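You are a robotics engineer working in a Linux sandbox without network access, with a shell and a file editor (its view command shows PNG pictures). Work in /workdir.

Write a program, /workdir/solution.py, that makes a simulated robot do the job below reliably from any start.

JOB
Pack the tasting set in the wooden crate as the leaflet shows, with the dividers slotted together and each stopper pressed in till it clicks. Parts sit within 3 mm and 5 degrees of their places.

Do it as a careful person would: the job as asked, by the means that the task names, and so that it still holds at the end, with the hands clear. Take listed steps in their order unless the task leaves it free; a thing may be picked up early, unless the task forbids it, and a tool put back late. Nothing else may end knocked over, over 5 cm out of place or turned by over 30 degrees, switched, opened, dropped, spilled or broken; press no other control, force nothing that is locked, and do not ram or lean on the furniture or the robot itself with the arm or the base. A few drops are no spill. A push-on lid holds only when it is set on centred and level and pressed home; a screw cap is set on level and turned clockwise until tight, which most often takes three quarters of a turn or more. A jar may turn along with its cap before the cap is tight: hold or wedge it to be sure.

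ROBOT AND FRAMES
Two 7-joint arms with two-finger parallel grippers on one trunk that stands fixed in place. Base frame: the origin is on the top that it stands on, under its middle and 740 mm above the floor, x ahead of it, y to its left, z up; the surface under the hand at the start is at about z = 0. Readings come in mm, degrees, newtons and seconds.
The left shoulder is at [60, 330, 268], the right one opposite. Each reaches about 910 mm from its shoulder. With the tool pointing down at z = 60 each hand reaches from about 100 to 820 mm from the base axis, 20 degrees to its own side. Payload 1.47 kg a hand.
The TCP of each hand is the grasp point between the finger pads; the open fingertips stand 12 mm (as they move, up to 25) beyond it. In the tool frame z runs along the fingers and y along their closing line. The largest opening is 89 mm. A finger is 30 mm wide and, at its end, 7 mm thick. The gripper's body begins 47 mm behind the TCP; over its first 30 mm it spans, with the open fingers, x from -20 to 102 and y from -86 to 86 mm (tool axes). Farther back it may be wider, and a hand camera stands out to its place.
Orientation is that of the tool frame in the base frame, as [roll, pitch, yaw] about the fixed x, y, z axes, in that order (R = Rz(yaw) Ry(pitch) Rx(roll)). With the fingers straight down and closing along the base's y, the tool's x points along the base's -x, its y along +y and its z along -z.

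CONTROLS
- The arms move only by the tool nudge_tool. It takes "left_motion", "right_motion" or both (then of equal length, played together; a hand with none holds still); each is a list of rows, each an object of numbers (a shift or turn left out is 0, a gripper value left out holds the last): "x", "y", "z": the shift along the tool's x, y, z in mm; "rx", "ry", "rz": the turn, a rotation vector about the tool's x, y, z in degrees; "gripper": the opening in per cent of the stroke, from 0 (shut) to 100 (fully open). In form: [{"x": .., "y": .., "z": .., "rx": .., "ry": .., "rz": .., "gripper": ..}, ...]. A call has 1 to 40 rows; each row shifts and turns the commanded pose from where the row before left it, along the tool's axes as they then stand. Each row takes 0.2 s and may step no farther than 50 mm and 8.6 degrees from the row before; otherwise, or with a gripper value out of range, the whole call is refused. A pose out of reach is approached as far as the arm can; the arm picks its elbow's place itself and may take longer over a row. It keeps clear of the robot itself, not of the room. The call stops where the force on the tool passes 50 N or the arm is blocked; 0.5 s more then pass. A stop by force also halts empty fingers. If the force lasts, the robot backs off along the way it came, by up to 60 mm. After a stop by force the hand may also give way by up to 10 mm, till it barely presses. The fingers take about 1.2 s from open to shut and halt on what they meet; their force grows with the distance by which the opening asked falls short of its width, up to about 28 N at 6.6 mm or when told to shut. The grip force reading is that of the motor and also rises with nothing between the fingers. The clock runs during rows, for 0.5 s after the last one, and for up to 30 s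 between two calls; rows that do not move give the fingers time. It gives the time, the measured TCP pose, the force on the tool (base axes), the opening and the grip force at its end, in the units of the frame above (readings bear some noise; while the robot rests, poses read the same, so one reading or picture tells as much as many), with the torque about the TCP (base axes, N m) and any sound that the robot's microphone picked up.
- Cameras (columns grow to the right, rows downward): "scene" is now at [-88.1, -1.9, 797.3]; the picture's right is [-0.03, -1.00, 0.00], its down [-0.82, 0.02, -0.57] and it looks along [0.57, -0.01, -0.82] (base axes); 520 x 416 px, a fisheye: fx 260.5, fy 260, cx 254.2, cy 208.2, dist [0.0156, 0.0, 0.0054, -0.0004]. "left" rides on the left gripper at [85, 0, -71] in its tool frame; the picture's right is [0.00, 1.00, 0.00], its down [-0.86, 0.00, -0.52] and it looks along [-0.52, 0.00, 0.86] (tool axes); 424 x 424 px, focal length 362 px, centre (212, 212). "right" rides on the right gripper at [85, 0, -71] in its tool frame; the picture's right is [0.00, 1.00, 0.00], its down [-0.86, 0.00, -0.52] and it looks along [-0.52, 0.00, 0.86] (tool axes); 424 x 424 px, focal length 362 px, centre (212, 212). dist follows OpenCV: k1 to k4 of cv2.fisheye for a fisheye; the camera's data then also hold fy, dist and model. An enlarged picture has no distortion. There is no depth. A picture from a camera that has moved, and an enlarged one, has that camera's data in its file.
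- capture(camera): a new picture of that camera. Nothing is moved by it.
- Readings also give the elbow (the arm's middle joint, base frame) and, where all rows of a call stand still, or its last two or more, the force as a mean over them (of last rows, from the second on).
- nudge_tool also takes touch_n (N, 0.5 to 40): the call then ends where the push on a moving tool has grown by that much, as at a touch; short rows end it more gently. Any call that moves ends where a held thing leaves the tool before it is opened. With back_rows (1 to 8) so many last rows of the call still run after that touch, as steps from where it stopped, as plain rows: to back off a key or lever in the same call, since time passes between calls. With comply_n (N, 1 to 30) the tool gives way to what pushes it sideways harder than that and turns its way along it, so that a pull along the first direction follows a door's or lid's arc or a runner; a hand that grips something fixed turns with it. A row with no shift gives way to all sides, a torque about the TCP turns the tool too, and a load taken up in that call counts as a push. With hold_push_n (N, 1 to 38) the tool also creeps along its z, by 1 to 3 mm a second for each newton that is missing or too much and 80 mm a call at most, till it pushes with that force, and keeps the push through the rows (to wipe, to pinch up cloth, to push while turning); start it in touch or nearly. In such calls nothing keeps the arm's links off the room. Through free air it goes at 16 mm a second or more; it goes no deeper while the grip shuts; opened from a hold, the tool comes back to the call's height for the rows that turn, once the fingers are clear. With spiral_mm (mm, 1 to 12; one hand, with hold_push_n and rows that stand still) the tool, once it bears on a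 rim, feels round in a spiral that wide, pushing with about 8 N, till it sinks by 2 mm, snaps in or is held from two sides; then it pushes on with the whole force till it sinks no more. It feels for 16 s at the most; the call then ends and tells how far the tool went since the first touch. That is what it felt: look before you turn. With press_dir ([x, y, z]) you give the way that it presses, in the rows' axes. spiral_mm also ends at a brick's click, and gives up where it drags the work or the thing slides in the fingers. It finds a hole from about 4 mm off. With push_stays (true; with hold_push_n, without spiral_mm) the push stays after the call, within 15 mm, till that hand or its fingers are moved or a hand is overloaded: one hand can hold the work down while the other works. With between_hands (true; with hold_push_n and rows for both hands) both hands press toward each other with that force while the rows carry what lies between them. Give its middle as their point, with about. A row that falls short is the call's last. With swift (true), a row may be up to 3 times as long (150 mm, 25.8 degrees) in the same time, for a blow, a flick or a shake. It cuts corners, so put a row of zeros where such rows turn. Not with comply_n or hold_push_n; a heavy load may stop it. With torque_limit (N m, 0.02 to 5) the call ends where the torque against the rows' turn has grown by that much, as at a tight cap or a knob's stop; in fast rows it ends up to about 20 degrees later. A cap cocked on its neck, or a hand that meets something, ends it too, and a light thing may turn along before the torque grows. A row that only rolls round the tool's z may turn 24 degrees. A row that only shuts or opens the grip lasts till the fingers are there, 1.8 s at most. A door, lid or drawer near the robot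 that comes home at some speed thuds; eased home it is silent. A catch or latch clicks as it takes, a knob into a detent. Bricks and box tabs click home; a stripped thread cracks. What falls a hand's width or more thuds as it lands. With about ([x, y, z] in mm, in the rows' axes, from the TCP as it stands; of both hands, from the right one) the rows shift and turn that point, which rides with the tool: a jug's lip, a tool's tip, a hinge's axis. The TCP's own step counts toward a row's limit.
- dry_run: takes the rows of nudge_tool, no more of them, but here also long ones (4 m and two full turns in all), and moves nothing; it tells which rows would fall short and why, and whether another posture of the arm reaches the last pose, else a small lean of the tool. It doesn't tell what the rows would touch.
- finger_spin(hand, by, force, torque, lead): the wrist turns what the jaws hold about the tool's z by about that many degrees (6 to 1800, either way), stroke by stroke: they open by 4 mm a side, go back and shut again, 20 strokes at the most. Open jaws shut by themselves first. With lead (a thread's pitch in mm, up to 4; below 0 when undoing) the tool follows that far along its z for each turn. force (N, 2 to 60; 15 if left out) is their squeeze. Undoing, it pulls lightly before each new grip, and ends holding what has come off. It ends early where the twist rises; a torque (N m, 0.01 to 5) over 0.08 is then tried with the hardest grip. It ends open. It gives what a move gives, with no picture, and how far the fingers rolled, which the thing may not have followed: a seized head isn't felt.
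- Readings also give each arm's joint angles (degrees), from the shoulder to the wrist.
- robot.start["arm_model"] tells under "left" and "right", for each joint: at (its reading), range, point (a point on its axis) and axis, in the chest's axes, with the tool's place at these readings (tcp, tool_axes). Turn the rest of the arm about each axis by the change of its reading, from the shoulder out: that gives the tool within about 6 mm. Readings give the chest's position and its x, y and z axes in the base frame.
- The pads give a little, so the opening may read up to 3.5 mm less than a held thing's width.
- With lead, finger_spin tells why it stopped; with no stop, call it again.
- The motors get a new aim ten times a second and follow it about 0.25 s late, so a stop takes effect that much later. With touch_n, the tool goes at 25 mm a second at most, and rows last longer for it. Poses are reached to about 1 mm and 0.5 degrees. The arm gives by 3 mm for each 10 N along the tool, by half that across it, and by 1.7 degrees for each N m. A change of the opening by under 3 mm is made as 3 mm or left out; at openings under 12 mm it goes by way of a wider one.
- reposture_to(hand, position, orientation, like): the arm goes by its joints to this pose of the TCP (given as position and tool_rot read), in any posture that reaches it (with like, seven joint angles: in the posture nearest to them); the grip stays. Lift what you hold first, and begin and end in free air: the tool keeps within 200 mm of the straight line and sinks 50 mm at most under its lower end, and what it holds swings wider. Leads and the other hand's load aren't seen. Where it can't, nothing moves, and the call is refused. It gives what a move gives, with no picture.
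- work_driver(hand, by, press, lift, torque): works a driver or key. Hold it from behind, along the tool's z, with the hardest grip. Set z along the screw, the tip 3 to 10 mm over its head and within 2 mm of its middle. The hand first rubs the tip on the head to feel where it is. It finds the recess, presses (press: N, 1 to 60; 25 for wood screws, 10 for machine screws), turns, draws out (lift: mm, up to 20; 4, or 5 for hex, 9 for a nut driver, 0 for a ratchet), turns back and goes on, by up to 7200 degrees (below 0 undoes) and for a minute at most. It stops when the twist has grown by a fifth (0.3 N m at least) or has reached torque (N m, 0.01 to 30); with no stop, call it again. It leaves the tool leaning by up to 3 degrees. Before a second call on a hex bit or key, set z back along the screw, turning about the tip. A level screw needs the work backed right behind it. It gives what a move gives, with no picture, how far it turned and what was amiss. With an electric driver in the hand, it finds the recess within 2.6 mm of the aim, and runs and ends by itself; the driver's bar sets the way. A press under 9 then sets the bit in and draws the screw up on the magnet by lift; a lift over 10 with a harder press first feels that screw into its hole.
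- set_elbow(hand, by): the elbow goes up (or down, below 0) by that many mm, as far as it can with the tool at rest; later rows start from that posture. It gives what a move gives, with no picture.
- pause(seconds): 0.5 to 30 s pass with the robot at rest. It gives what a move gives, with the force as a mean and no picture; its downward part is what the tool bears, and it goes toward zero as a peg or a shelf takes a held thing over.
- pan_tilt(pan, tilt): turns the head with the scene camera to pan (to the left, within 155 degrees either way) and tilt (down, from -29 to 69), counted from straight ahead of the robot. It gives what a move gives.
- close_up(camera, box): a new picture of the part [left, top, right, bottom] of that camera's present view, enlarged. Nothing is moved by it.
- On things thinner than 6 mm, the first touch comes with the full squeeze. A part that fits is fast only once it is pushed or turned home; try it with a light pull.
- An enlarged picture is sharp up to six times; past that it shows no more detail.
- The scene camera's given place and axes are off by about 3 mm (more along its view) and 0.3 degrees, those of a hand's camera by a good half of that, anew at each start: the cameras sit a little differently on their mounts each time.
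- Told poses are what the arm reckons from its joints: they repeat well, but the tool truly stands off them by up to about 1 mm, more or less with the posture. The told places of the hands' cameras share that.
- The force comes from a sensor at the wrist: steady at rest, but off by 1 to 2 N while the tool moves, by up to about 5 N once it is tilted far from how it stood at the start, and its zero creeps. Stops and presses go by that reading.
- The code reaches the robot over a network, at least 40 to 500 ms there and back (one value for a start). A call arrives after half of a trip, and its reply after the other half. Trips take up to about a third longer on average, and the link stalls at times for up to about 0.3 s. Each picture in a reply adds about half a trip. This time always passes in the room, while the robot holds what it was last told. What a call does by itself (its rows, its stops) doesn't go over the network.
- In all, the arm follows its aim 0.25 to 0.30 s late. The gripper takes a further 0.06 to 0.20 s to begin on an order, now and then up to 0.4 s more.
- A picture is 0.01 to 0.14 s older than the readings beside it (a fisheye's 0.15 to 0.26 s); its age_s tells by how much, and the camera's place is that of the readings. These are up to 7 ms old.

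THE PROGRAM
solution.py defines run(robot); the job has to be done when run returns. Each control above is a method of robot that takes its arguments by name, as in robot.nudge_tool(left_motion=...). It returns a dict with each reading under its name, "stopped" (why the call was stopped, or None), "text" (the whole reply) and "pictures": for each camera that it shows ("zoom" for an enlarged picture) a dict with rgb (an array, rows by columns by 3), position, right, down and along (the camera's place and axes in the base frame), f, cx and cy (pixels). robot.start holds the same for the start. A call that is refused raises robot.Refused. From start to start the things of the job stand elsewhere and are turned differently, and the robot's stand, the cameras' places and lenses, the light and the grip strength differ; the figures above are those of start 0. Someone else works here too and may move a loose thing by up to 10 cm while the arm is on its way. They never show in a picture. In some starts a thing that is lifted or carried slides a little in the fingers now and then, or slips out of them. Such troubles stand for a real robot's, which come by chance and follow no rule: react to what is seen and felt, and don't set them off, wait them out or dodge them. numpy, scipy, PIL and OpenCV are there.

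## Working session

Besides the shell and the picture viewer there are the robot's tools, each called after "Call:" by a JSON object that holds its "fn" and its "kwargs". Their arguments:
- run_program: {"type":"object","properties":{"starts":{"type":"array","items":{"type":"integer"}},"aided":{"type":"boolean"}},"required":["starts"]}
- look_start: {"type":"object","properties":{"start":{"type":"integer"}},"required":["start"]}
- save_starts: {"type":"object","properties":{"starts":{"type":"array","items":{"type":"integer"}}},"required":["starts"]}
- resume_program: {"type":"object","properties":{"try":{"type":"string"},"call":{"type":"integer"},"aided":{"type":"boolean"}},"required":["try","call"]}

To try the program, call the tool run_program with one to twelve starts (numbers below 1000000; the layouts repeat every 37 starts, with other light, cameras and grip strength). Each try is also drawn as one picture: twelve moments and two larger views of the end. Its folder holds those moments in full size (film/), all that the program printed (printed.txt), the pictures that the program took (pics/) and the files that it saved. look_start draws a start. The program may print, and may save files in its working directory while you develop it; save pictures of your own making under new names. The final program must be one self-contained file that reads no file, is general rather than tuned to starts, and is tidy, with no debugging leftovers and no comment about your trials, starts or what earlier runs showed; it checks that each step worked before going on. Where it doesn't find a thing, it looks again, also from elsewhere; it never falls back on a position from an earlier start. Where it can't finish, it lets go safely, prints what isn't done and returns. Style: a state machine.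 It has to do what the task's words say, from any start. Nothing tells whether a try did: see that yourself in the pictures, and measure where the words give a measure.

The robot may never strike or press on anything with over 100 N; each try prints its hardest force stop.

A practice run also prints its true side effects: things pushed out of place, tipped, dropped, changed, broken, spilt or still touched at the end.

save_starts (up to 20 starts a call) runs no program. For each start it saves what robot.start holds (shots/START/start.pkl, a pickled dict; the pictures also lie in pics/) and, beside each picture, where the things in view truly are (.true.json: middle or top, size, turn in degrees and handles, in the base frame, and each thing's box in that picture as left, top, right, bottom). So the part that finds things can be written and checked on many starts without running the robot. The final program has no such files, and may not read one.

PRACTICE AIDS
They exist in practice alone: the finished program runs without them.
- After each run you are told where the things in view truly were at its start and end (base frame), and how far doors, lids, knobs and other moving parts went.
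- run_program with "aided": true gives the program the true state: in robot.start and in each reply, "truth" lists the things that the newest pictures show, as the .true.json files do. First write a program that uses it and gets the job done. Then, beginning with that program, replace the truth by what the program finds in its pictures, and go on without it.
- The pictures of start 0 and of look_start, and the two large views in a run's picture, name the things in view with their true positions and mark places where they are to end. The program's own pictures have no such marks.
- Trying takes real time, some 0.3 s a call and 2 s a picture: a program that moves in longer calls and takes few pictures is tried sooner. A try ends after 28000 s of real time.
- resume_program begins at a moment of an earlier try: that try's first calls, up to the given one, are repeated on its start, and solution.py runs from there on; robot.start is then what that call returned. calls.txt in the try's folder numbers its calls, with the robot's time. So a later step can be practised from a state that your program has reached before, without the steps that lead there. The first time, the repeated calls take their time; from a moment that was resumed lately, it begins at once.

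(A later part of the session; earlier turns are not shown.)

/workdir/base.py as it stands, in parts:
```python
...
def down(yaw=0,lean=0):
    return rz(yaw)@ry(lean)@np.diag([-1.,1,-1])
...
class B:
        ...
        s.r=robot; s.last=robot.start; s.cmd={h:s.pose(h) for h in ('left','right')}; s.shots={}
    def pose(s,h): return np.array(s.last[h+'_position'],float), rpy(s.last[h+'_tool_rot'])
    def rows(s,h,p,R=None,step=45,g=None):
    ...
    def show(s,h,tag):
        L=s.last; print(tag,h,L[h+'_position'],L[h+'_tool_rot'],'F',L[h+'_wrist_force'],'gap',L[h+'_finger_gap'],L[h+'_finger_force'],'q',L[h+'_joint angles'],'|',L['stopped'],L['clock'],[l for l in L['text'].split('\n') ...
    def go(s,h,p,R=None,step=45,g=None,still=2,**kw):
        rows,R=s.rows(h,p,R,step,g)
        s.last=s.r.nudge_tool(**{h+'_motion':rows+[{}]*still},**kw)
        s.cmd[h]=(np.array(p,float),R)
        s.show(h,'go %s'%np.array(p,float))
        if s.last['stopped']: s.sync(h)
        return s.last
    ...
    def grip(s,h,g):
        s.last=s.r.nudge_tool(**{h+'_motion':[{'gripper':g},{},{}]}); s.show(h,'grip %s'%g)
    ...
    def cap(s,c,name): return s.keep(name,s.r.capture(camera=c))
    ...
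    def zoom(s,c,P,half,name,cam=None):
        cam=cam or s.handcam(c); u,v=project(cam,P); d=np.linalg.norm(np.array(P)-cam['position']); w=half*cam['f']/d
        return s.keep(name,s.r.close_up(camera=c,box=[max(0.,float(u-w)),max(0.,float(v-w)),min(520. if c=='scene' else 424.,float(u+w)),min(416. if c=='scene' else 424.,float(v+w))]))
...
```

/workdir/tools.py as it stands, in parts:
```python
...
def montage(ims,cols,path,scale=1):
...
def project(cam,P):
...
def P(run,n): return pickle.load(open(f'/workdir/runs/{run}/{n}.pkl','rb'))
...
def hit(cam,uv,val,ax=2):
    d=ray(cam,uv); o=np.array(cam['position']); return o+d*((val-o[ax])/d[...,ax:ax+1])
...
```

```bash
cd /workdir && cut -c1-200 runs/010_start0/printed.txt | head -40; head -30 runs/010_start0/calls.txt | cut -c1-150
```

```text
go [ 200. -580.  350.] r [200.6, -580.0, 350.0] F [-0.1, 0.1, 0.0] T [-0.01, -0.02, 0.0] gap 88.8 0.0 | None 4.4 []
go [395. 398. 130.] l [394.3, 398.2, 130.6] F [-0.2, 0.0, 0.5] T [-0.01, -0.03, 0.0] gap 21.6 0.0 | None 9.0 []
go [395. 398.  62.] l [394.5, 398.1, 62.5] F [0.1, 0.4, 0.1] T [-0.06, 0.02, 0.01] gap 21.6 0.0 | None 10.9 []
grip 0 l [394.5, 398.1, 62.5] F [0.0, 0.4, 0.2] T [-0.07, 0.0, 0.0] gap 2.7 25.0 | None 12.9 []
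go [395. 398. 140.] l [394.6, 398.3, 137.9] F [-0.3, 0.1, 0.3] T [-0.02, -0.04, 0.0] gap 0.0 22.8 | stopped in row 4 (left hand): the held thing left the tool; the commanded pose is now the measured o
  sync l [394.7, 398.4, 137.7] F [-0.1, 0.1, 0.3] T [-0.02, -0.01, 0.01] gap 0.0 22.5 | None 15.2 []
go [343.5 130.  122. ] l [343.2, 129.7, 121.5] F [0.0, 0.1, 0.3] T [-0.01, 0.0, 0.0] gap 0.0 22.8 | None 17.6 []
go [343.5 130.   64. ] l [343.3, 130.3, 64.8] F [0.1, -0.1, 0.3] T [0.01, 0.02, 0.0] gap 0.0 22.3 | None 21.3 []
grip 20 l [343.3, 130.3, 64.8] F [0.1, -0.1, 0.3] T [0.02, 0.02, 0.0] gap 18.0 0.0 | None 22.9 []
go [343.5 130.  140. ] l [343.4, 130.8, 140.8] F [-0.3, 0.1, -0.1] T [-0.02, -0.03, 0.01] gap 18.0 0.1 | None 24.3 []
go [355. 398. 130.] l [354.9, 398.7, 130.4] F [-0.2, 0.0, -0.1] T [-0.01, -0.03, 0.0] gap 21.9 0.1 | None 26.5 []
go [355. 398.  62.] l [354.9, 398.5, 62.1] F [-0.2, 0.2, 0.3] T [-0.04, -0.04, 0.01] gap 21.9 0.0 | None 28.4 []
grip 0 l [354.9, 398.4, 62.1] F [-0.2, 0.4, 0.3] T [-0.06, -0.03, 0.0] gap 2.7 25.1 | None 30.4 []
go [355. 398. 140.] l [354.5, 398.5, 140.4] F [-0.2, -0.3, 0.1] T [0.04, -0.04, 0.0] gap 2.7 25.4 | None 32.2 []
go [286.5 130.  122. ] l [285.9, 130.1, 121.7] F [-0.2, 0.2, 0.1] T [-0.05, -0.01, 0.01] gap 2.7 25.6 | None 34.6 []
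go [286.5 130.   64. ] l [286.5, 130.0, 110.8] F [-0.3, 0.1, 0.0] T [-0.03, -0.04, 0.0] gap 2.7 25.7 | stopped in row 5 (left hand): the force on the tool changed by as much as was asked; the commande
  sync l [285.8, 129.9, 111.0] F [-0.2, 0.1, 0.3] T [0.0, -0.03, -0.01] gap 2.7 25.5 | None 37.4 []
grip 20 l [285.8, 129.8, 111.0] F [-0.1, 0.0, 0.5] T [0.01, -0.01, 0.0] gap 18.0 0.0 | None 39.0 []
go [286.5 130.  140. ] l [287.0, 130.0, 140.1] F [-0.4, 0.4, 0.2] T [-0.06, -0.06, 0.01] gap 18.0 0.1 | None 40.2 []
go [315. 390. 130.] l [315.3, 389.9, 131.1] F [-0.2, 0.3, 0.0] T [-0.05, -0.02, 0.0] gap 21.9 0.0 | None 42.4 []
go [315. 390.  62.] l [315.1, 390.4, 63.3] F [-0.4, 0.1, 0.4] T [-0.03, -0.07, 0.0] gap 21.9 0.0 | None 44.1 []
grip 0 l [315.1, 390.4, 63.2] F [-0.4, 0.1, 0.4] T [-0.01, -0.07, 0.01] gap 2.7 23.7 | None 46.0 []
go [315. 390. 140.] l [315.2, 389.7, 141.6] F [0.0, 0.0, -0.2] T [-0.01, 0.0, -0.01] gap 2.7 25.1 | None 47.8 []
go [315.  73. 122.] l [314.5, 72.3, 121.9] F [-0.3, 0.0, 0.4] T [-0.01, -0.04, 0.01] gap 2.7 24.4 | None 51.1 []
go [315.  73.  64.] l [315.0, 72.5, 115.0] F [-0.3, 0.1, 0.8] T [-0.04, -0.03, 0.02] gap 2.7 25.0 | stopped in row 4 (left hand): the force on the tool changed by as much as was asked; the commanded p
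  sync l [315.0, 72.5, 114.9] F [-0.4, 0.2, 0.8] T [-0.02, -0.05, 0.0] gap 2.7 24.6 | None 53.6 []
grip 20 l [315.0, 72.5, 114.9] F [-0.5, 0.1, 0.3] T [-0.03, -0.07, 0.01] gap 18.0 0.1 | None 55.2 []
go [315.  73. 140.] l [315.6, 73.6, 140.4] F [-0.4, 0.3, 0.4] T [-0.05, -0.06, 0.01] gap 18.0 0.1 | None 56.4 []
go [275. 390. 130.] l [273.6, 390.0, 129.1] F [-0.4, -0.4, 0.4] T [0.04, -0.04, 0.01] gap 21.9 0.1 | None 59.8 []
go [275. 390.  62.] l [273.5, 390.3, 61.4] F [-0.5, -0.3, 0.3] T [0.04, -0.08, 0.0] gap 21.9 0.0 | None 61.6 []
grip 0 l [273.7, 390.3, 61.4] F [0.6, -0.2, 0.3] T [0.02, -0.13, -0.05] gap 2.7 25.1 | None 63.5 []
go [275. 390. 140.] l [273.7, 390.1, 139.2] F [-0.1, 0.2, 0.3] T [-0.04, -0.02, 0.0] gap 2.7 24.7 | None 65.2 []
go [315. 130. 122.] l [314.8, 129.9, 121.7] F [-0.4, 0.2, 0.4] T [-0.02, -0.06, 0.01] gap 2.7 25.0 | None 68.6 []
go [315. 130.  64.] l [314.8, 130.8, 113.3] F [0.0, -0.1, 1.4] T [-0.01, -0.01, 0.01] gap 2.7 24.9 | stopped in row 4 (left hand): the force on the tool changed by as much as was asked; the commanded 
  sync l [314.8, 130.8, 113.3] F [-0.2, 0.2, 1.1] T [0.01, -0.01, -0.01] gap 2.7 24.8 | None 71.2 []
grip 20 l [314.8, 130.8, 113.2] F [-0.3, -0.1, 0.5] T [-0.01, -0.04, 0.01] gap 18.0 0.1 | None 72.6 []
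go [315. 130. 140.] l [315.0, 129.2, 139.4] F [-0.4, 0.1, 0.2] T [-0.03, -0.06, 0.01] gap 18.0 0.1 | None 73.8 []
go [235. 390. 130.] l [234.4, 389.1, 129.3] F [-0.5, 0.0, 0.5] T [-0.01, -0.06, 0.0] gap 21.9 0.0 | None 77.2 []
go [235. 390.  62.] l [234.9, 388.9, 61.3] F [-0.5, 0.2, 0.4] T [-0.03, -0.07, 0.0] gap 21.9 0.1 | None 79.0 []
grip 0 l [234.9, 388.9, 61.3] F [-0.5, 0.2, 0.5] T [-0.04, -0.07, 0.01] gap 2.7 25.1 | None 80.8 []
1 4.4 s nudge_tool
2 5.5 s pan_tilt
3 5.6 s capture
4 9.0 s nudge_tool
5 9.1 s capture
6 10.9 s nudge_tool
7 12.9 s nudge_tool
8 14.1 s nudge_tool
9 15.2 s pause
10 15.2 s capture
11 17.6 s nudge_tool
12 17.7 s capture
13 17.9 s close_up
14 21.3 s nudge_tool
15 22.9 s nudge_tool
16 24.3 s nudge_tool
17 26.5 s nudge_tool
18 26.6 s capture
19 28.4 s nudge_tool
20 30.4 s nudge_tool
21 32.2 s nudge_tool
22 32.2 s capture
23 34.6 s nudge_tool
24 34.7 s capture
25 34.8 s close_up
26 36.3 s nudge_tool
27 37.4 s pause
28 39.0 s nudge_tool
29 40.2 s nudge_tool
30 42.4 s nudge_tool
```

View /workdir/runs/010_start0/film.png

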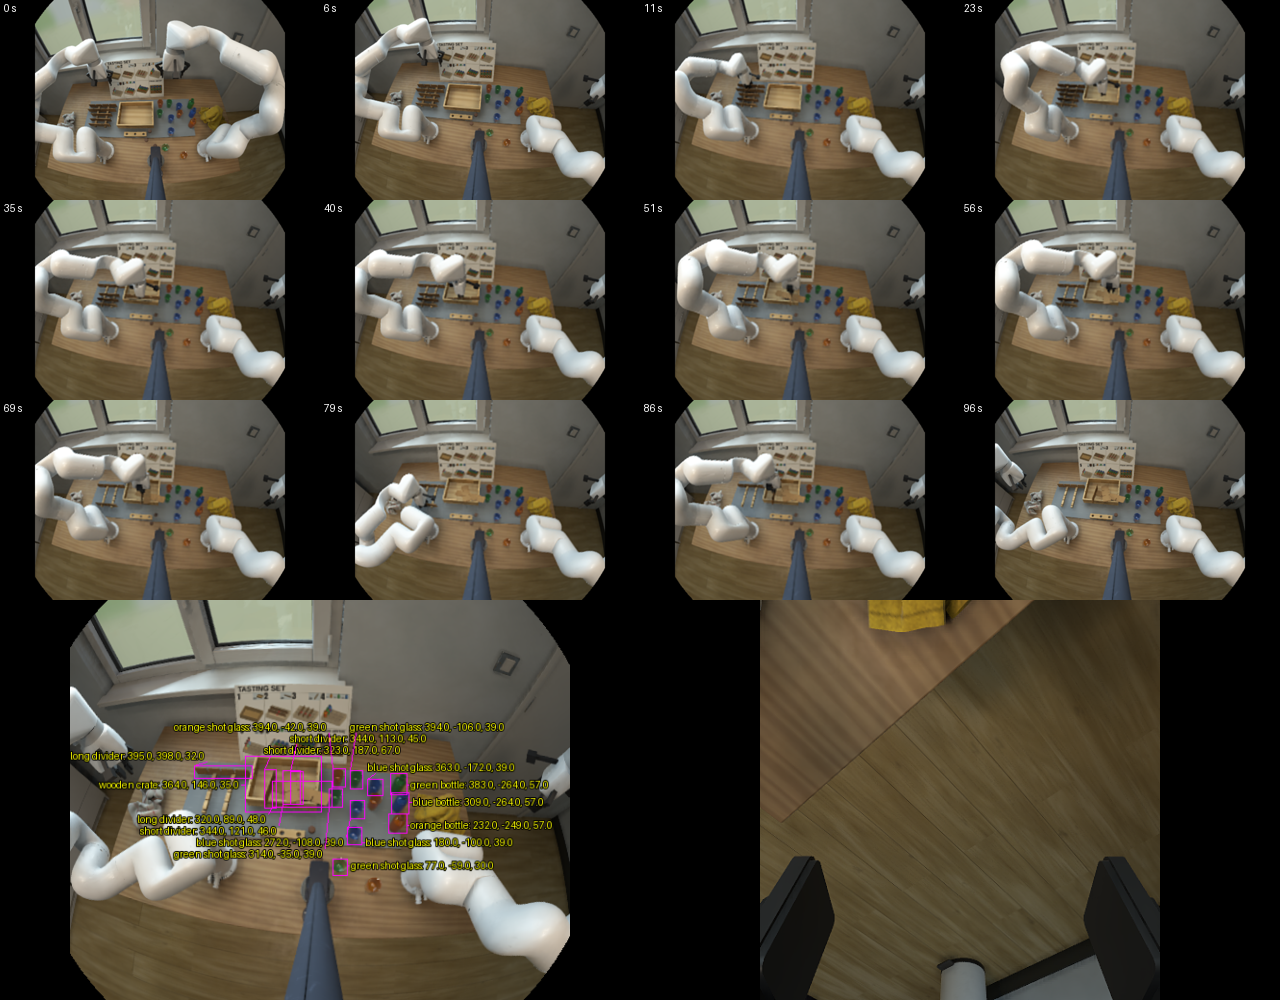

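```bash
cd /workdir && python -c "
from tools import *
r='010_start0'
names=['l0_pre','l0_held','l0_over','l0_sc','l1_pre','l1_held','l1_over','l1_sc','s0_over','s0_sc','s2_over','div_done']
for n in names:
    c=P(r,n); print(n,[t['centre'] for t in c['truth'] if 'crate' in t['name']])
montage([cv2.resize(P(r,n)['rgb'],(424,424)) for n in names],4,'tmp/m.png')
"
```

```text
l0_pre [[315.0, 130.0, 35.0]]
l0_held [[315.0, 130.0, 35.0]]
l0_over [[364.0, 146.0, 35.0]]
l0_sc [[364.0, 146.0, 35.0]]
l1_pre [[364.0, 146.0, 35.0]]
l1_held [[364.0, 146.0, 35.0]]
l1_over [[364.0, 146.0, 35.0]]
l1_sc [[364.0, 146.0, 35.0]]
s0_over [[364.0, 146.0, 35.0]]
s0_sc [[364.0, 146.0, 35.0]]
s2_over [[364.0, 146.0, 35.0]]
div_done [[364.0, 146.0, 35.0]]
```

View /workdir/tmp/m.png

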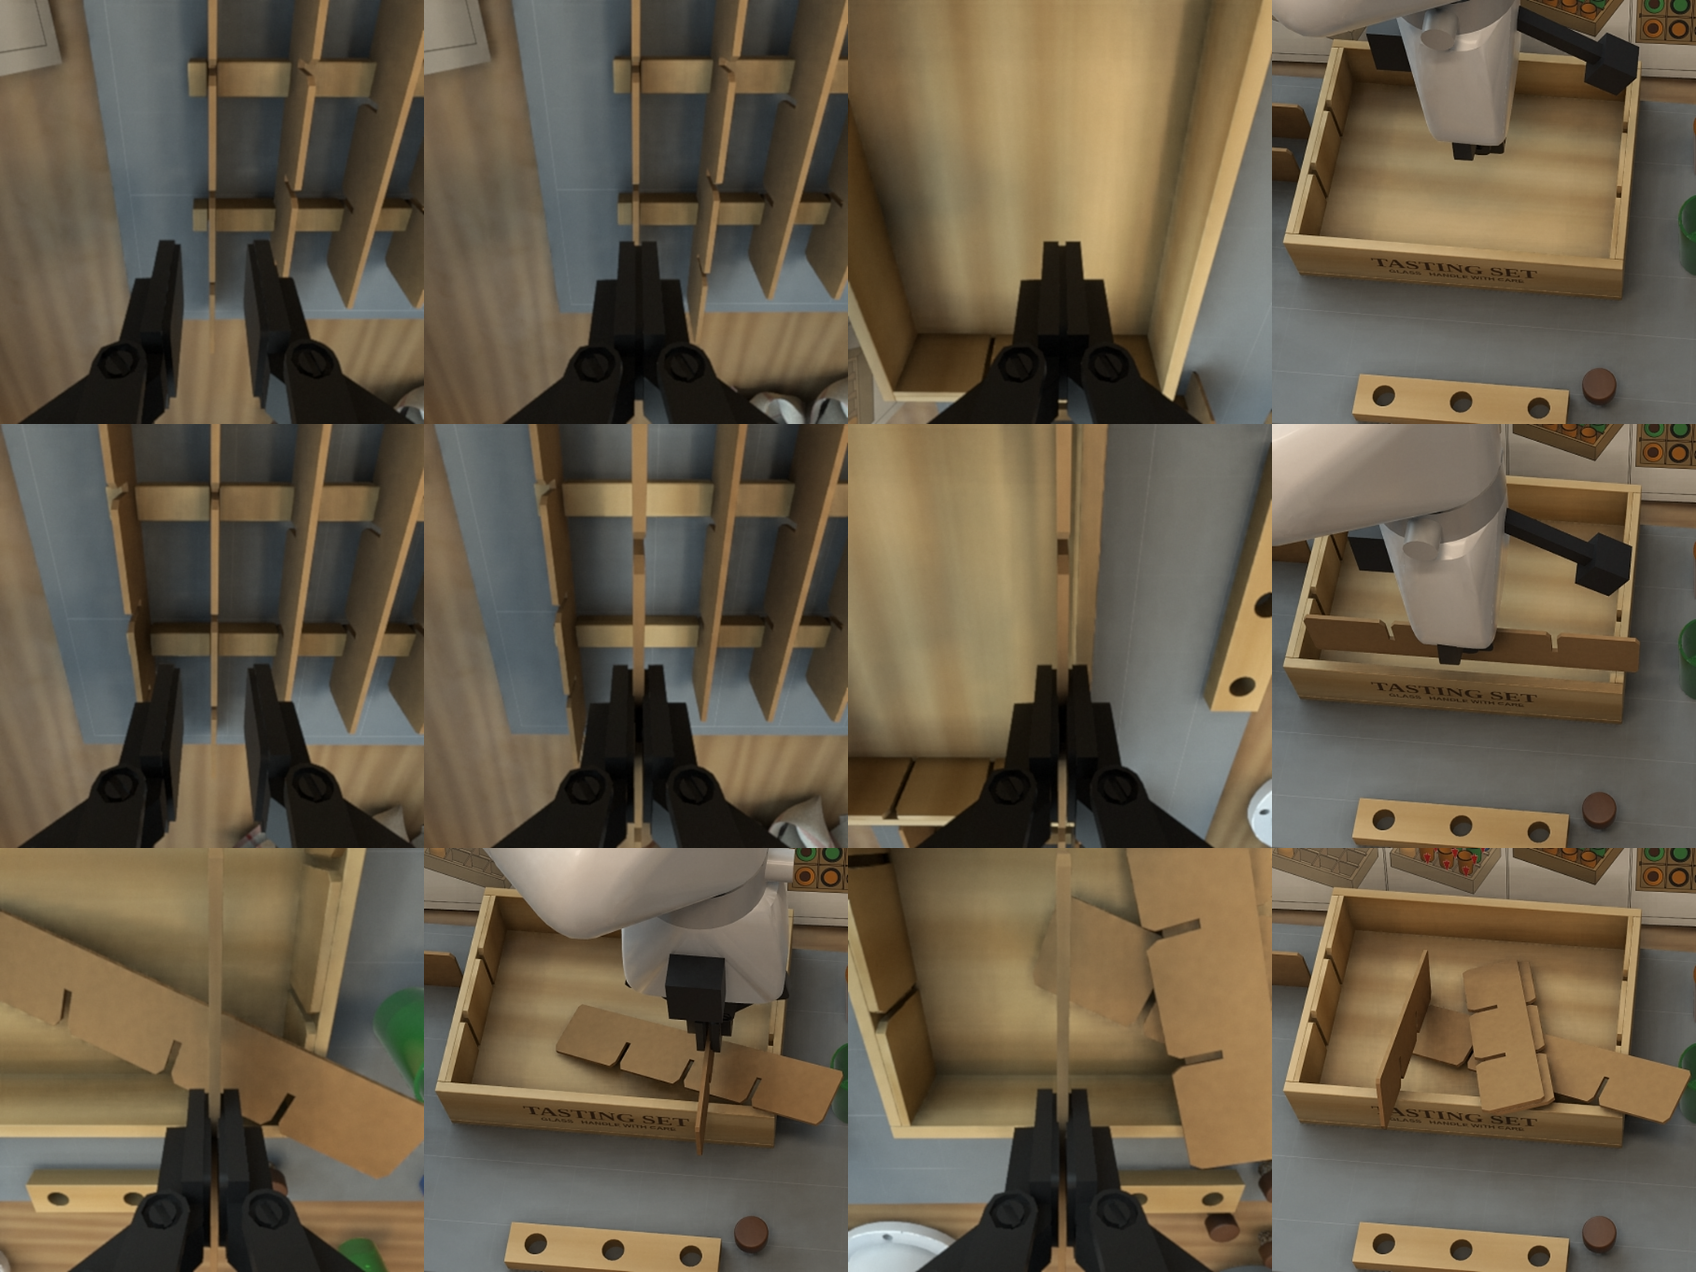

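```bash
cd /workdir
cat base.py > solution.py && cat >> solution.py <<'EOF'

def run(robot):
    b=B(robot)
    def show(h,tag):
        L=b.last; print(tag,h[0],L[h+'_position'],'F',L[h+'_wrist_force'],'gap',L[h+'_finger_gap'],L[h+'_finger_force'],'|',L['clock'],[l[:70] for l in L['text'].split('\n') if not l.startswith(('left_','right_','chest','clock','head','left joints','right joints'))])
    b.show=show
    def truth(): return robot.capture(camera='scene')['truth']
    def crate(): return np.array([t for t in truth() if 'crate' in t['name']][0]['centre'])
    b.go('right',[200,-580,350],down(-130))
    b.last=robot.pan_tilt(pan=5,tilt=62); cam=b.cap('scene','S')
    h='left'; T=robot.start['truth']; c=crate()
    longs=sorted([t['centre'] for t in T if 'long' in t['name']],reverse=True)
    shorts=sorted([t['centre'] for t in T if 'short' in t['name']],reverse=True)
    for k,(d,dx,dy,yaw) in enumerate(zip(longs+shorts,(28.5,-28.5,0,0,0),(0,0,-57,0,57),(90,90,180,180,180))):
        R=down(90)
        for _ in range(3):
            b.go(h,[d[0],d[1],130],R,g=25)
            b.go(h,[d[0],d[1],58],R,step=20); b.grip(h,0); b.go(h,[d[0],d[1],130],R,step=20)
            if b.last[h+'_finger_gap']>1: break
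        R=down(yaw)
        b.go(h,[c[0]+dx,c[1]+dy,125],R); c=crate(); b.go(h,[c[0]+dx,c[1]+dy,116],R)
        b.zoom('scene',[c[0],c[1],60],150,'d%d_sc'%k,cam)
        b.go(h,[c[0]+dx,c[1]+dy,60],R,step=5,touch_n=6)
        b.grip(h,20); b.go(h,[c[0]+dx,c[1]+dy,140],R)
    b.go('left',[200,560,330],down(40))
    b.zoom('scene',[c[0],c[1],60],150,'div_done',cam)
    print([(t['name'][:4],t['centre'],t['yaw']) for t in truth()[:6]])
    h='right'
    for name,cell,ztip,w,top in (('orange bottle',(-57,85.5),50,44,95),('green bottle',(0,85.5),76,20,95),('orange shot',(-57,28.5),48,43,60),('blue shot',(57,28.5),46,43,60)):
        t=[t for t in truth() if name in t['name']][0]; p=np.array(t['centre']); z0=t['foot_top_z'][0]; R=down(-135); reach=23.4 if w>30 else 24.7
        if 'bottle' in name and w>30: ztip=47
        b.go(h,[p[0],p[1],190],R,g=(w+14)/.888); b.cap(h,name.replace(' ','')+'_pre')
        b.go(h,[p[0],p[1],z0+ztip+reach],R,step=20,touch_n=5); b.grip(h,(w-7)/.888)
        b.go(h,[p[0],p[1],125+ztip+reach],R,step=20); b.cap(h,name.replace(' ','')+'_held')
        c=crate(); q=c[:2]+cell
        b.go(h,[q[0],q[1],125+ztip+reach],R)
        b.go(h,[q[0],q[1],68+ztip+reach],R); b.cap(h,name.replace(' ','')+'_over')
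        b.go(h,[q[0],q[1],13+ztip+reach],R,step=5,touch_n=4)
        b.grip(h,(w+7)/.888); b.go(h,[q[0],q[1],190],R,step=20)
    R=down(-135); st=(178,-10)
    b.go(h,[250,0,200],down(-180),g=45); b.cap(h,'stopper')
    b.zoom('scene',[c[0],c[1],60],150,'done',cam)
    print([(t['name'][:9],t['centre'],t['tilt']) for t in truth()])
EOF
```

```text
(no output)
```

Call:
{"fn": "run_program", "kwargs": {"starts": [0], "aided": true}}

```text
start 0: the program ran to its end; ended at 211 s after 131 calls; force stops 0; side effects: none; picture: runs/011_start0/film.png
truly, at the start (base frame, mm): wooden crate middle [315.0, 130.0, 35.0], turned -90.0 degrees; long divider middle [355.0, 398.0, 32.0], turned -90.0 degrees; long divider middle [395.0, 398.0, 32.0], turned -90.0 degrees; short divider middle [235.0, 390.0, 32.0], turned -90.0 degrees; short divider middle [275.0, 390.0, 32.0], turned -90.0 degrees; short divider middle [315.0, 390.0, 32.0], turned -90.0 degrees; blue bottle middle [309.0, -264.0, 57.0], turned 121.0 degrees; blue shot glass middle [180.0, -100.0, 39.0], turned -58.0 degrees; blue shot glass middle [272.0, -108.0, 39.0], turned -18.0 degrees; blue shot glass middle [363.0, -172.0, 39.0], turned -92.0 degrees; green bottle middle [383.0, -264.0, 57.0], turned -152.0 degrees; green shot glass middle [77.0, -59.0, 30.0], turned 83.0 degrees; green shot glass middle [314.0, -35.0, 39.0], turned 107.0 degrees; green shot glass middle [394.0, -106.0, 39.0], turned 90.0 degrees; orange bottle middle [232.0, -249.0, 57.0], turned -92.0 degrees; orange shot glass middle [394.0, -42.0, 39.0], turned 90.0 degrees
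truly, at the end (base frame, mm): wooden crate middle [315.0, 130.0, 35.0], turned -90.0 degrees; long divider middle [287.0, 130.0, 38.0], turned -90.0 degrees; long divider middle [344.0, 130.0, 38.0], turned -90.0 degrees; short divider middle [316.0, 187.0, 38.0], turned 0.0 degrees; short divider middle [315.0, 130.0, 38.0], turned 0.0 degrees; short divider middle [315.0, 72.0, 38.0], turned 0.0 degrees; blue bottle middle [309.0, -264.0, 57.0], turned 121.0 degrees; blue shot glass middle [372.0, 159.0, 45.0], turned -58.0 degrees; blue shot glass middle [272.0, -108.0, 39.0], turned -18.0 degrees; blue shot glass middle [363.0, -172.0, 39.0], turned -92.0 degrees; green bottle middle [317.0, 217.0, 63.0], turned -152.0 degrees; green shot glass middle [77.0, -59.0, 30.0], turned 83.0 degrees; green shot glass middle [314.0, -35.0, 39.0], turned 107.0 degrees; green shot glass middle [394.0, -106.0, 39.0], turned 90.0 degrees; orange bottle middle [256.0, 216.0, 63.0], turned -92.0 degrees; orange shot glass middle [259.0, 160.0, 45.0], turned 90.0 degrees
, -0.1, 0.1] gap 57.3 0.1 | 167.5 []
grip 40.54054054054054 r [393.4, -43.0, 80.7] F [-0.1, 0.1, 0.4] gap 43.2 27.3 | 169.9 []
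go [394.  -42.  196.4] r [394.8, -42.3, 196.3] F [0.3, 0.2, -0.5] gap 43.2 27.9 | 172.1 []
go [258.  158.5 196.4] r [257.6, 158.8, 196.1] F [0.3, 0.2, -0.8] gap 43.2 27.4 | 174.4 []
go [258.  158.5 139.4] r [258.0, 157.6, 139.0] F [0.1, 0.4, -0.6] gap 43.2 27.0 | 175.8 []
go [258.  158.5  84.4] r [258.3, 158.4, 85.6] F [0.5, 0.6, 0.6] gap 43.2 27.2 | 179.0 ['stopped in row 13 (right hand): the force on the tool changed by as mu']
  sync r [258.1, 158.4, 85.6] F [0.4, 0.4, 0.4] gap 43.2 27.2 | 180.0 []
grip 56.306306306306304 r [258.1, 158.4, 85.5] F [0.1, 0.3, 0.2] gap 50.1 0.1 | 181.8 []
go [258.  158.5 190. ] r [257.9, 158.7, 190.2] F [0.1, 0.3, 0.4] gap 50.1 0.1 | 184.0 []
go [ 180. -100.  190.] r [179.7, -99.8, 189.5] F [0.3, 0.1, 0.1] gap 56.7 0.1 | 186.5 []
go [ 180.  -100.    78.4] r [179.2, -100.3, 78.8] F [0.3, 0.5, 0.4] gap 56.7 0.0 | 192.0 []
grip 40.54054054054054 r [179.3, -100.4, 78.9] F [0.6, 0.4, 0.6] gap 42.3 21.6 | 193.8 []
go [ 180.  -100.   194.4] r [179.8, -99.5, 194.6] F [0.2, 0.1, -0.6] gap 42.3 22.1 | 196.0 []
go [372.  158.5 194.4] r [370.9, 158.9, 193.8] F [-0.1, 0.2, -0.7] gap 42.3 21.9 | 199.3 []
go [372.  158.5 137.4] r [370.9, 158.3, 136.2] F [0.2, 0.4, -0.9] gap 42.3 21.9 | 200.8 []
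go [372.  158.5  82.4] r [371.3, 158.8, 84.2] F [0.6, 0.4, 0.6] gap 42.3 22.2 | 203.9 ['stopped in row 13 (right hand): the force on the tool changed by as mu']
  sync r [371.3, 158.8, 84.2] F [0.4, 0.4, 0.5] gap 42.3 22.1 | 204.9 []
grip 56.306306306306304 r [371.3, 158.8, 84.2] F [0.3, 0.2, 0.3] gap 50.4 0.0 | 206.3 []
go [372.  158.5 190. ] r [371.7, 158.1, 189.6] F [0.1, 0.3, 0.0] gap 50.4 0.0 | 208.5 []
go [250.   0. 200.] r [250.0, -0.3, 200.5] F [0.3, 0.3, 0.2] gap 39.6 0.0 | 210.7 []
[('wooden cr', [315.0, 130.0, 35.0], 0), ('long divi', [287.0, 130.0, 38.0], 0), ('long divi', [344.0, 130.0, 38.0], 0), ('short div', [316.0, 187.0, 38.0], 0), ('short div', [315.0, 130.0, 38.0], 0), ('short div', [315.0, 72.0, 38.0], 0), ('blue bott', [309.0, -264.0, 57.0], 0), ('blue shot', [372.0, 159.0, 45.0], 0), ('blue shot', [272.0, -108.0, 39.0], 0), ('blue shot', [363.0, -172.0, 39.0], 0), ('green bot', [317.0, 217.0, 63.0], 0), ('green sho', [77.0, -59.0, 30.0], 0), ('green sho', [314.0, -35.0, 39.0], 0), ('green sho', [394.0, -106.0, 39.0], 0), ('orange bo', [256.0, 216.0, 63.0], 0), ('orange sh', [259.0, 160.0, 45.0], 0)]
```

```bash
cd /workdir && grep -n -E "stopped|sync|grip|sound|click|thud" runs/011_start0/printed.txt | cut -c1-170 | head -50; python -c "
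from tools import *
r='011_start0'
names=['d0_sc','d2_sc','div_done','done','orangebottle_held','orangebottle_over','greenbottle_held','greenbottle_over','orangeshot_pre','orangeshot_held','blueshot_over','stopper']
montage([cv2.resize(P(r,n)['rgb'],(424,424)) for n in names],4,'tmp/m.png')
"
```

```text
4:grip 0 l [394.8, 398.3, 58.4] F [-0.2, 0.1, 0.2] gap 2.7 24.9 | 12.9 []
8:go [343.5 130.   60. ] l [343.3, 130.2, 64.3] F [-0.5, 0.2, 1.3] gap 2.7 25.6 | 21.6 ['stopped in row 13 (left hand): the force on the tool changed by as muc']
9:  sync l [343.4, 130.1, 64.3] F [-0.2, -0.1, 0.5] gap 2.7 25.2 | 22.7 []
10:grip 20 l [343.4, 130.1, 64.2] F [-0.2, -0.1, 0.3] gap 18.0 0.2 | 24.3 []
14:grip 0 l [354.3, 398.8, 57.6] F [0.0, 0.2, 0.3] gap 2.7 25.1 | 31.7 []
18:go [286.5 130.   60. ] l [286.2, 129.9, 63.2] F [-0.2, 0.6, 1.3] gap 2.7 25.1 | 40.4 ['stopped in row 13 (left hand): the force on the tool changed by as muc']
19:  sync l [286.3, 129.9, 63.2] F [0.0, 0.2, 0.9] gap 2.7 25.6 | 41.5 []
20:grip 20 l [286.3, 129.9, 63.2] F [-0.1, 0.4, 0.5] gap 18.0 0.0 | 42.8 []
24:grip 0 l [314.2, 389.8, 57.6] F [-0.5, 0.1, 0.3] gap 2.7 25.0 | 50.0 []
28:go [315.  73.  60.] l [314.6, 72.6, 68.9] F [-0.6, 0.1, 1.3] gap 2.7 25.1 | 59.6 ['stopped in row 12 (left hand): the force on the tool changed by as muc']
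29:  sync l [314.8, 72.5, 69.0] F [-0.3, 0.1, 0.8] gap 2.7 25.4 | 60.6 []
30:grip 20 l [314.8, 72.5, 69.0] F [-0.2, -0.1, 0.3] gap 18.0 0.1 | 62.2 []
34:grip 0 l [274.3, 389.6, 57.3] F [-0.3, -0.1, 0.2] gap 2.7 24.6 | 70.4 []
38:go [315. 130.  60.] l [314.6, 130.0, 63.3] F [0.0, 0.3, 1.0] gap 2.7 24.9 | 80.2 ['stopped in row 13 (left hand): the force on the tool changed by as muc']
39:  sync l [314.7, 130.0, 63.4] F [-0.1, 0.2, 0.8] gap 2.7 25.1 | 81.2 []
40:grip 20 l [314.7, 130.0, 63.3] F [0.1, 0.0, 0.4] gap 18.0 0.1 | 82.6 []
44:grip 0 l [234.8, 389.9, 58.1] F [-0.5, -0.1, 0.4] gap 2.7 25.1 | 91.0 []
48:go [315. 187.  60.] l [315.5, 187.0, 64.0] F [-0.6, -0.1, 0.9] gap 2.7 24.6 | 100.8 ['stopped in row 13 (left hand): the force on the tool changed by as muc']
49:  sync l [315.6, 187.0, 64.0] F [-0.6, 0.0, 0.8] gap 2.7 25.2 | 101.8 []
50:grip 20 l [315.6, 187.0, 64.0] F [-0.4, -0.2, 0.5] gap 18.0 0.2 | 103.4 []
56:grip 41.666666666666664 r [230.7, -249.5, 79.3] F [0.5, 0.5, 0.3] gap 44.1 27.0 | 121.0 []
60:go [258.  215.5  83.4] r [254.6, 215.6, 85.1] F [0.8, 0.6, 0.3] gap 44.1 27.6 | 131.1 ['stopped in row 13 (right hand): the force on the tool changed by as mu']
61:  sync r [254.6, 215.6, 85.1] F [0.9, 0.6, 0.3] gap 44.1 27.1 | 132.1 []
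62:grip 57.432432432432435 r [254.6, 215.6, 85.1] F [0.6, 0.2, 0.0] gap 51.3 0.1 | 133.5 []
66:grip 14.63963963963964 r [381.9, -264.3, 109.7] F [0.3, 0.2, 0.2] gap 21.9 23.0 | 145.3 []
70:go [315.  215.5 113.7] r [315.6, 216.6, 115.1] F [0.4, 0.7, 0.1] gap 21.9 23.4 | 155.4 ['stopped in row 13 (right hand): the force on the tool changed by as mu']
71:  sync r [315.5, 216.6, 115.1] F [0.4, 0.9, 0.1] gap 21.9 23.7 | 156.5 []
72:grip 30.405405405405403 r [315.5, 216.6, 115.1] F [0.2, 0.8, 0.2] gap 27.3 0.1 | 157.9 []
76:grip 40.54054054054054 r [393.4, -43.0, 80.7] F [-0.1, 0.1, 0.4] gap 43.2 27.3 | 169.9 []
80:go [258.  158.5  84.4] r [258.3, 158.4, 85.6] F [0.5, 0.6, 0.6] gap 43.2 27.2 | 179.0 ['stopped in row 13 (right hand): the force on the tool changed by as mu']
81:  sync r [258.1, 158.4, 85.6] F [0.4, 0.4, 0.4] gap 43.2 27.2 | 180.0 []
82:grip 56.306306306306304 r [258.1, 158.4, 85.5] F [0.1, 0.3, 0.2] gap 50.1 0.1 | 181.8 []
86:grip 40.54054054054054 r [179.3, -100.4, 78.9] F [0.6, 0.4, 0.6] gap 42.3 21.6 | 193.8 []
90:go [372.  158.5  82.4] r [371.3, 158.8, 84.2] F [0.6, 0.4, 0.6] gap 42.3 22.2 | 203.9 ['stopped in row 13 (right hand): the force on the tool changed by as mu']
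91:  sync r [371.3, 158.8, 84.2] F [0.4, 0.4, 0.5] gap 42.3 22.1 | 204.9 []
92:grip 56.306306306306304 r [371.3, 158.8, 84.2] F [0.3, 0.2, 0.3] gap 50.4 0.0 | 206.3 []
```

View /workdir/tmp/m.png

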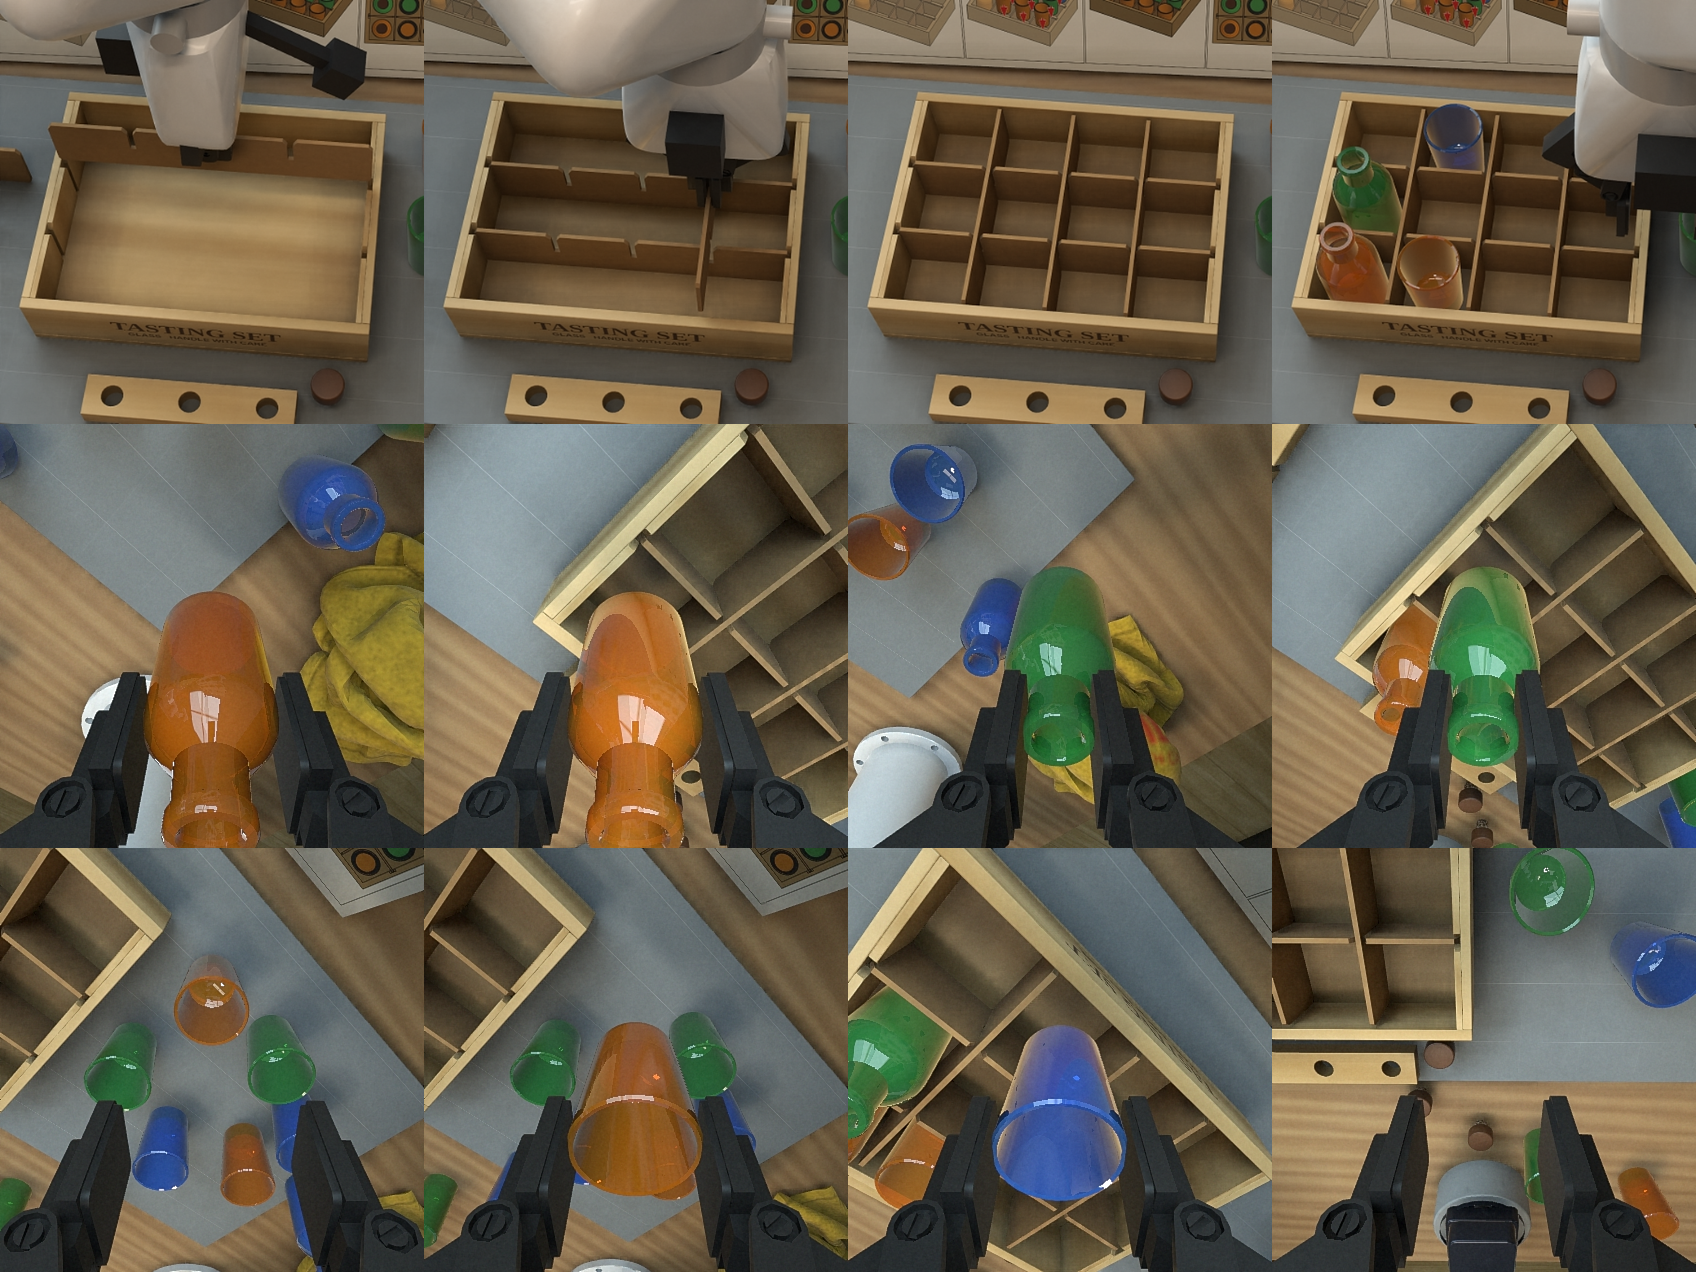

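```bash
cd /workdir && sed -n 53,62p runs/011_start0/printed.txt | cut -c1-150; tail -3 runs/011_start0/calls.txt; python -c "
from tools import *
print([(t['name'],t['centre'],t['size']) for t in P('011_start0','stopper')['truth'] if 'stop' in t['name']])
print([(t['name'],t['centre'],t['size']) for t in P('011_start0','done')['truth'] if 'stop' in t['name']])
print([(t['name'],t['centre'],t['size']) for t in P('006_start0','stop')['truth']])
"
```

```text
[('wood', [315.0, 130.0, 35.0], -90.0), ('long', [287.0, 130.0, 38.0], -90.0), ('long', [344.0, 130.0, 38.0], -90.0), ('shor', [316.0, 187.0, 38.0], 0
go [ 232. -249.  190.] r [230.9, -249.5, 188.8] F [-0.1, 0.5, -0.2] gap 57.9 0.0 | 112.5 []
go [ 232.  -249.    79.4] r [230.4, -249.4, 79.0] F [0.3, 0.6, 0.1] gap 57.9 0.1 | 119.2 []
grip 41.666666666666664 r [230.7, -249.5, 79.3] F [0.5, 0.5, 0.3] gap 44.1 27.0 | 121.0 []
go [ 232.  -249.   195.4] r [231.2, -248.9, 194.9] F [0.1, 0.2, -1.2] gap 44.1 26.8 | 123.2 []
go [258.  215.5 195.4] r [254.9, 215.7, 194.0] F [-0.1, 0.5, -1.0] gap 44.1 26.6 | 126.6 []
go [258.  215.5 138.4] r [255.0, 215.5, 137.1] F [0.2, 0.3, -0.6] gap 44.1 28.1 | 128.0 []
go [258.  215.5  83.4] r [254.6, 215.6, 85.1] F [0.8, 0.6, 0.3] gap 44.1 27.6 | 131.1 ['stopped in row 13 (right hand): the force on the tool changed 
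  sync r [254.6, 215.6, 85.1] F [0.9, 0.6, 0.3] gap 44.1 27.1 | 132.1 []
grip 57.432432432432435 r [254.6, 215.6, 85.1] F [0.6, 0.2, 0.0] gap 51.3 0.1 | 133.5 []
129 210.8 s capture
130 210.8 s close_up
131 210.9 s capture
[]
[]
[('wooden crate', [315.0, 130.0, 35.0], [245.0, 184.0, 52.0]), ('long divider', [355.0, 398.0, 32.0], [231.0, 3.0, 45.0]), ('long divider', [395.0, 398.0, 32.0], [231.0, 3.0, 45.0]), ('short divider', [235.0, 390.0, 32.0], [166.0, 3.0, 45.0]), ('short divider', [275.0, 390.0, 32.0], [166.0, 3.0, 45.0]), ('short divider', [315.0, 390.0, 32.0], [166.0, 3.0, 45.0]), ('blue bottle', [309.0, -264.0, 57.0], [44.0, 44.0, 95.0]), ('blue shot glass', [180.0, -100.0, 39.0], [44.0, 42.0, 60.0]), ('blue shot glass', [272.0, -108.0, 39.0], [44.0, 42.0, 60.0]), ('blue shot glass', [363.0, -172.0, 39.0], [44.0, 42.0, 60.0]), ('green bottle', [383.0, -264.0, 57.0], [44.0, 44.0, 95.0]), ('green shot glass', [77.0, -59.0, 30.0], [44.0, 42.0, 60.0]), ('green shot glass', [314.0, -35.0, 39.0], [44.0, 42.0, 60.0]), ('green shot glass', [394.0, -106.0, 39.0], [44.0, 42.0, 60.0]), ('orange bottle', [232.0, -249.0, 57.0], [44.0, 44.0, 95.0]), ('orange shot glass', [394.0, -42.0, 39.0], [44.0, 42.0, 60.0])]
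```

```bash
cd /workdir
python -c "
from tools import *
c=P('011_start0','stopper'); print(hit(c,[166,206],33), hit(c,[208,286],24))
c=P('011_start0','done'); print(hit(c,[(1599-1272)*520/424,383*520/424],33))
"
cat base.py > solution.py && cat >> solution.py <<'EOF'

def run(robot):
    b=B(robot)
    def show(h,tag):
        L=b.last; print(tag,h[0],L[h+'_position'],'F',L[h+'_wrist_force'],'gap',L[h+'_finger_gap'],L[h+'_finger_force'],'|',L['clock'],[l[:170] for l in L['text'].split('\n') if not l.startswith(('left_','right_','chest','clock','head','left joints','right joints'))])
    b.show=show; h='right'
    b.last=robot.pause(seconds=.5); b.cmd={k:b.pose(k) for k in ('left','right')}
    def go(p,R=None,**k):
        b.cmd[h]=b.pose(h); return b.go(h,p,R,**k)
    s=np.array([207.,-14.]); R=down(-180)
    go([250,-14,130],R); c=b.cap(h,'look')
    from scipy import ndimage
    L=np.log(cv2.GaussianBlur(c['rgb'].astype(np.float32),(0,0),1)+6)
    u=project(c,[207,-14,33]).astype(int); ref=L[u[1],u[0]]
    lab,n=ndimage.label(np.abs(L-ref).max(2)<.12); yy,xx=np.nonzero(lab==lab[u[1],u[0]])
    d=np.array(c['along'])+((xx.mean()+.5-212)*np.array(c['right'])+(yy.mean()+.5-212)*np.array(c['down']))/c['f']
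    s=(np.array(c['position'])+d*(33-c['position'][2])/d[2])[:2]; print(s,len(xx))
    go([s[0],s[1],100],R); go([s[0],s[1],100],R,g=36); b.cap(h,'pre')
    go([s[0],s[1],22+24.7],R,step=10,touch_n=4); b.grip(h,0); go([s[0],s[1],110],R,step=20); b.cap(h,'held'); b.zoom(h,[s[0],s[1],88],30,'heldz')
    go([s[0],s[1],190],R); R=down(-135); go([317,217,190],R); go([317,217,160],R);go([317,217,160],R); b.cap(h,'over')
    go([317,217,150],R,step=5,touch_n=4); b.cap(h,'over2')
    for k in range(9):
        b.cmd[h]=b.pose(h); p=b.pose(h)[0]
        b.go(h,p-[0,0,3],R,step=3,still=3)
        if k in (2,4,8): b.cap(h,'in%d'%k)
        if b.last[h+'_wrist_force'][2]>30: break
    b.grip(h,36); go([317,217,190],R); b.cap(h,'after'); go([400,200,190],down(-180)); b.zoom(h,[317,217,110],40,'afterz')
    print([(t['name'][:9],t['centre'],t['tilt']) for t in b.shots['afterz']['truth']])
EOF
```

```text
[196.66514449  34.04947945  33.        ] [107.92245924   2.57051918  24.        ]
[200.84433185  39.60402993  33.        ]
```

```bash
cd /workdir && sed -i 's/\[250,-14,130\]/[230,35,130]/; s/\[207,-14,33\]/[197,35,33]/' solution.py && echo ok
```

```text
ok
```

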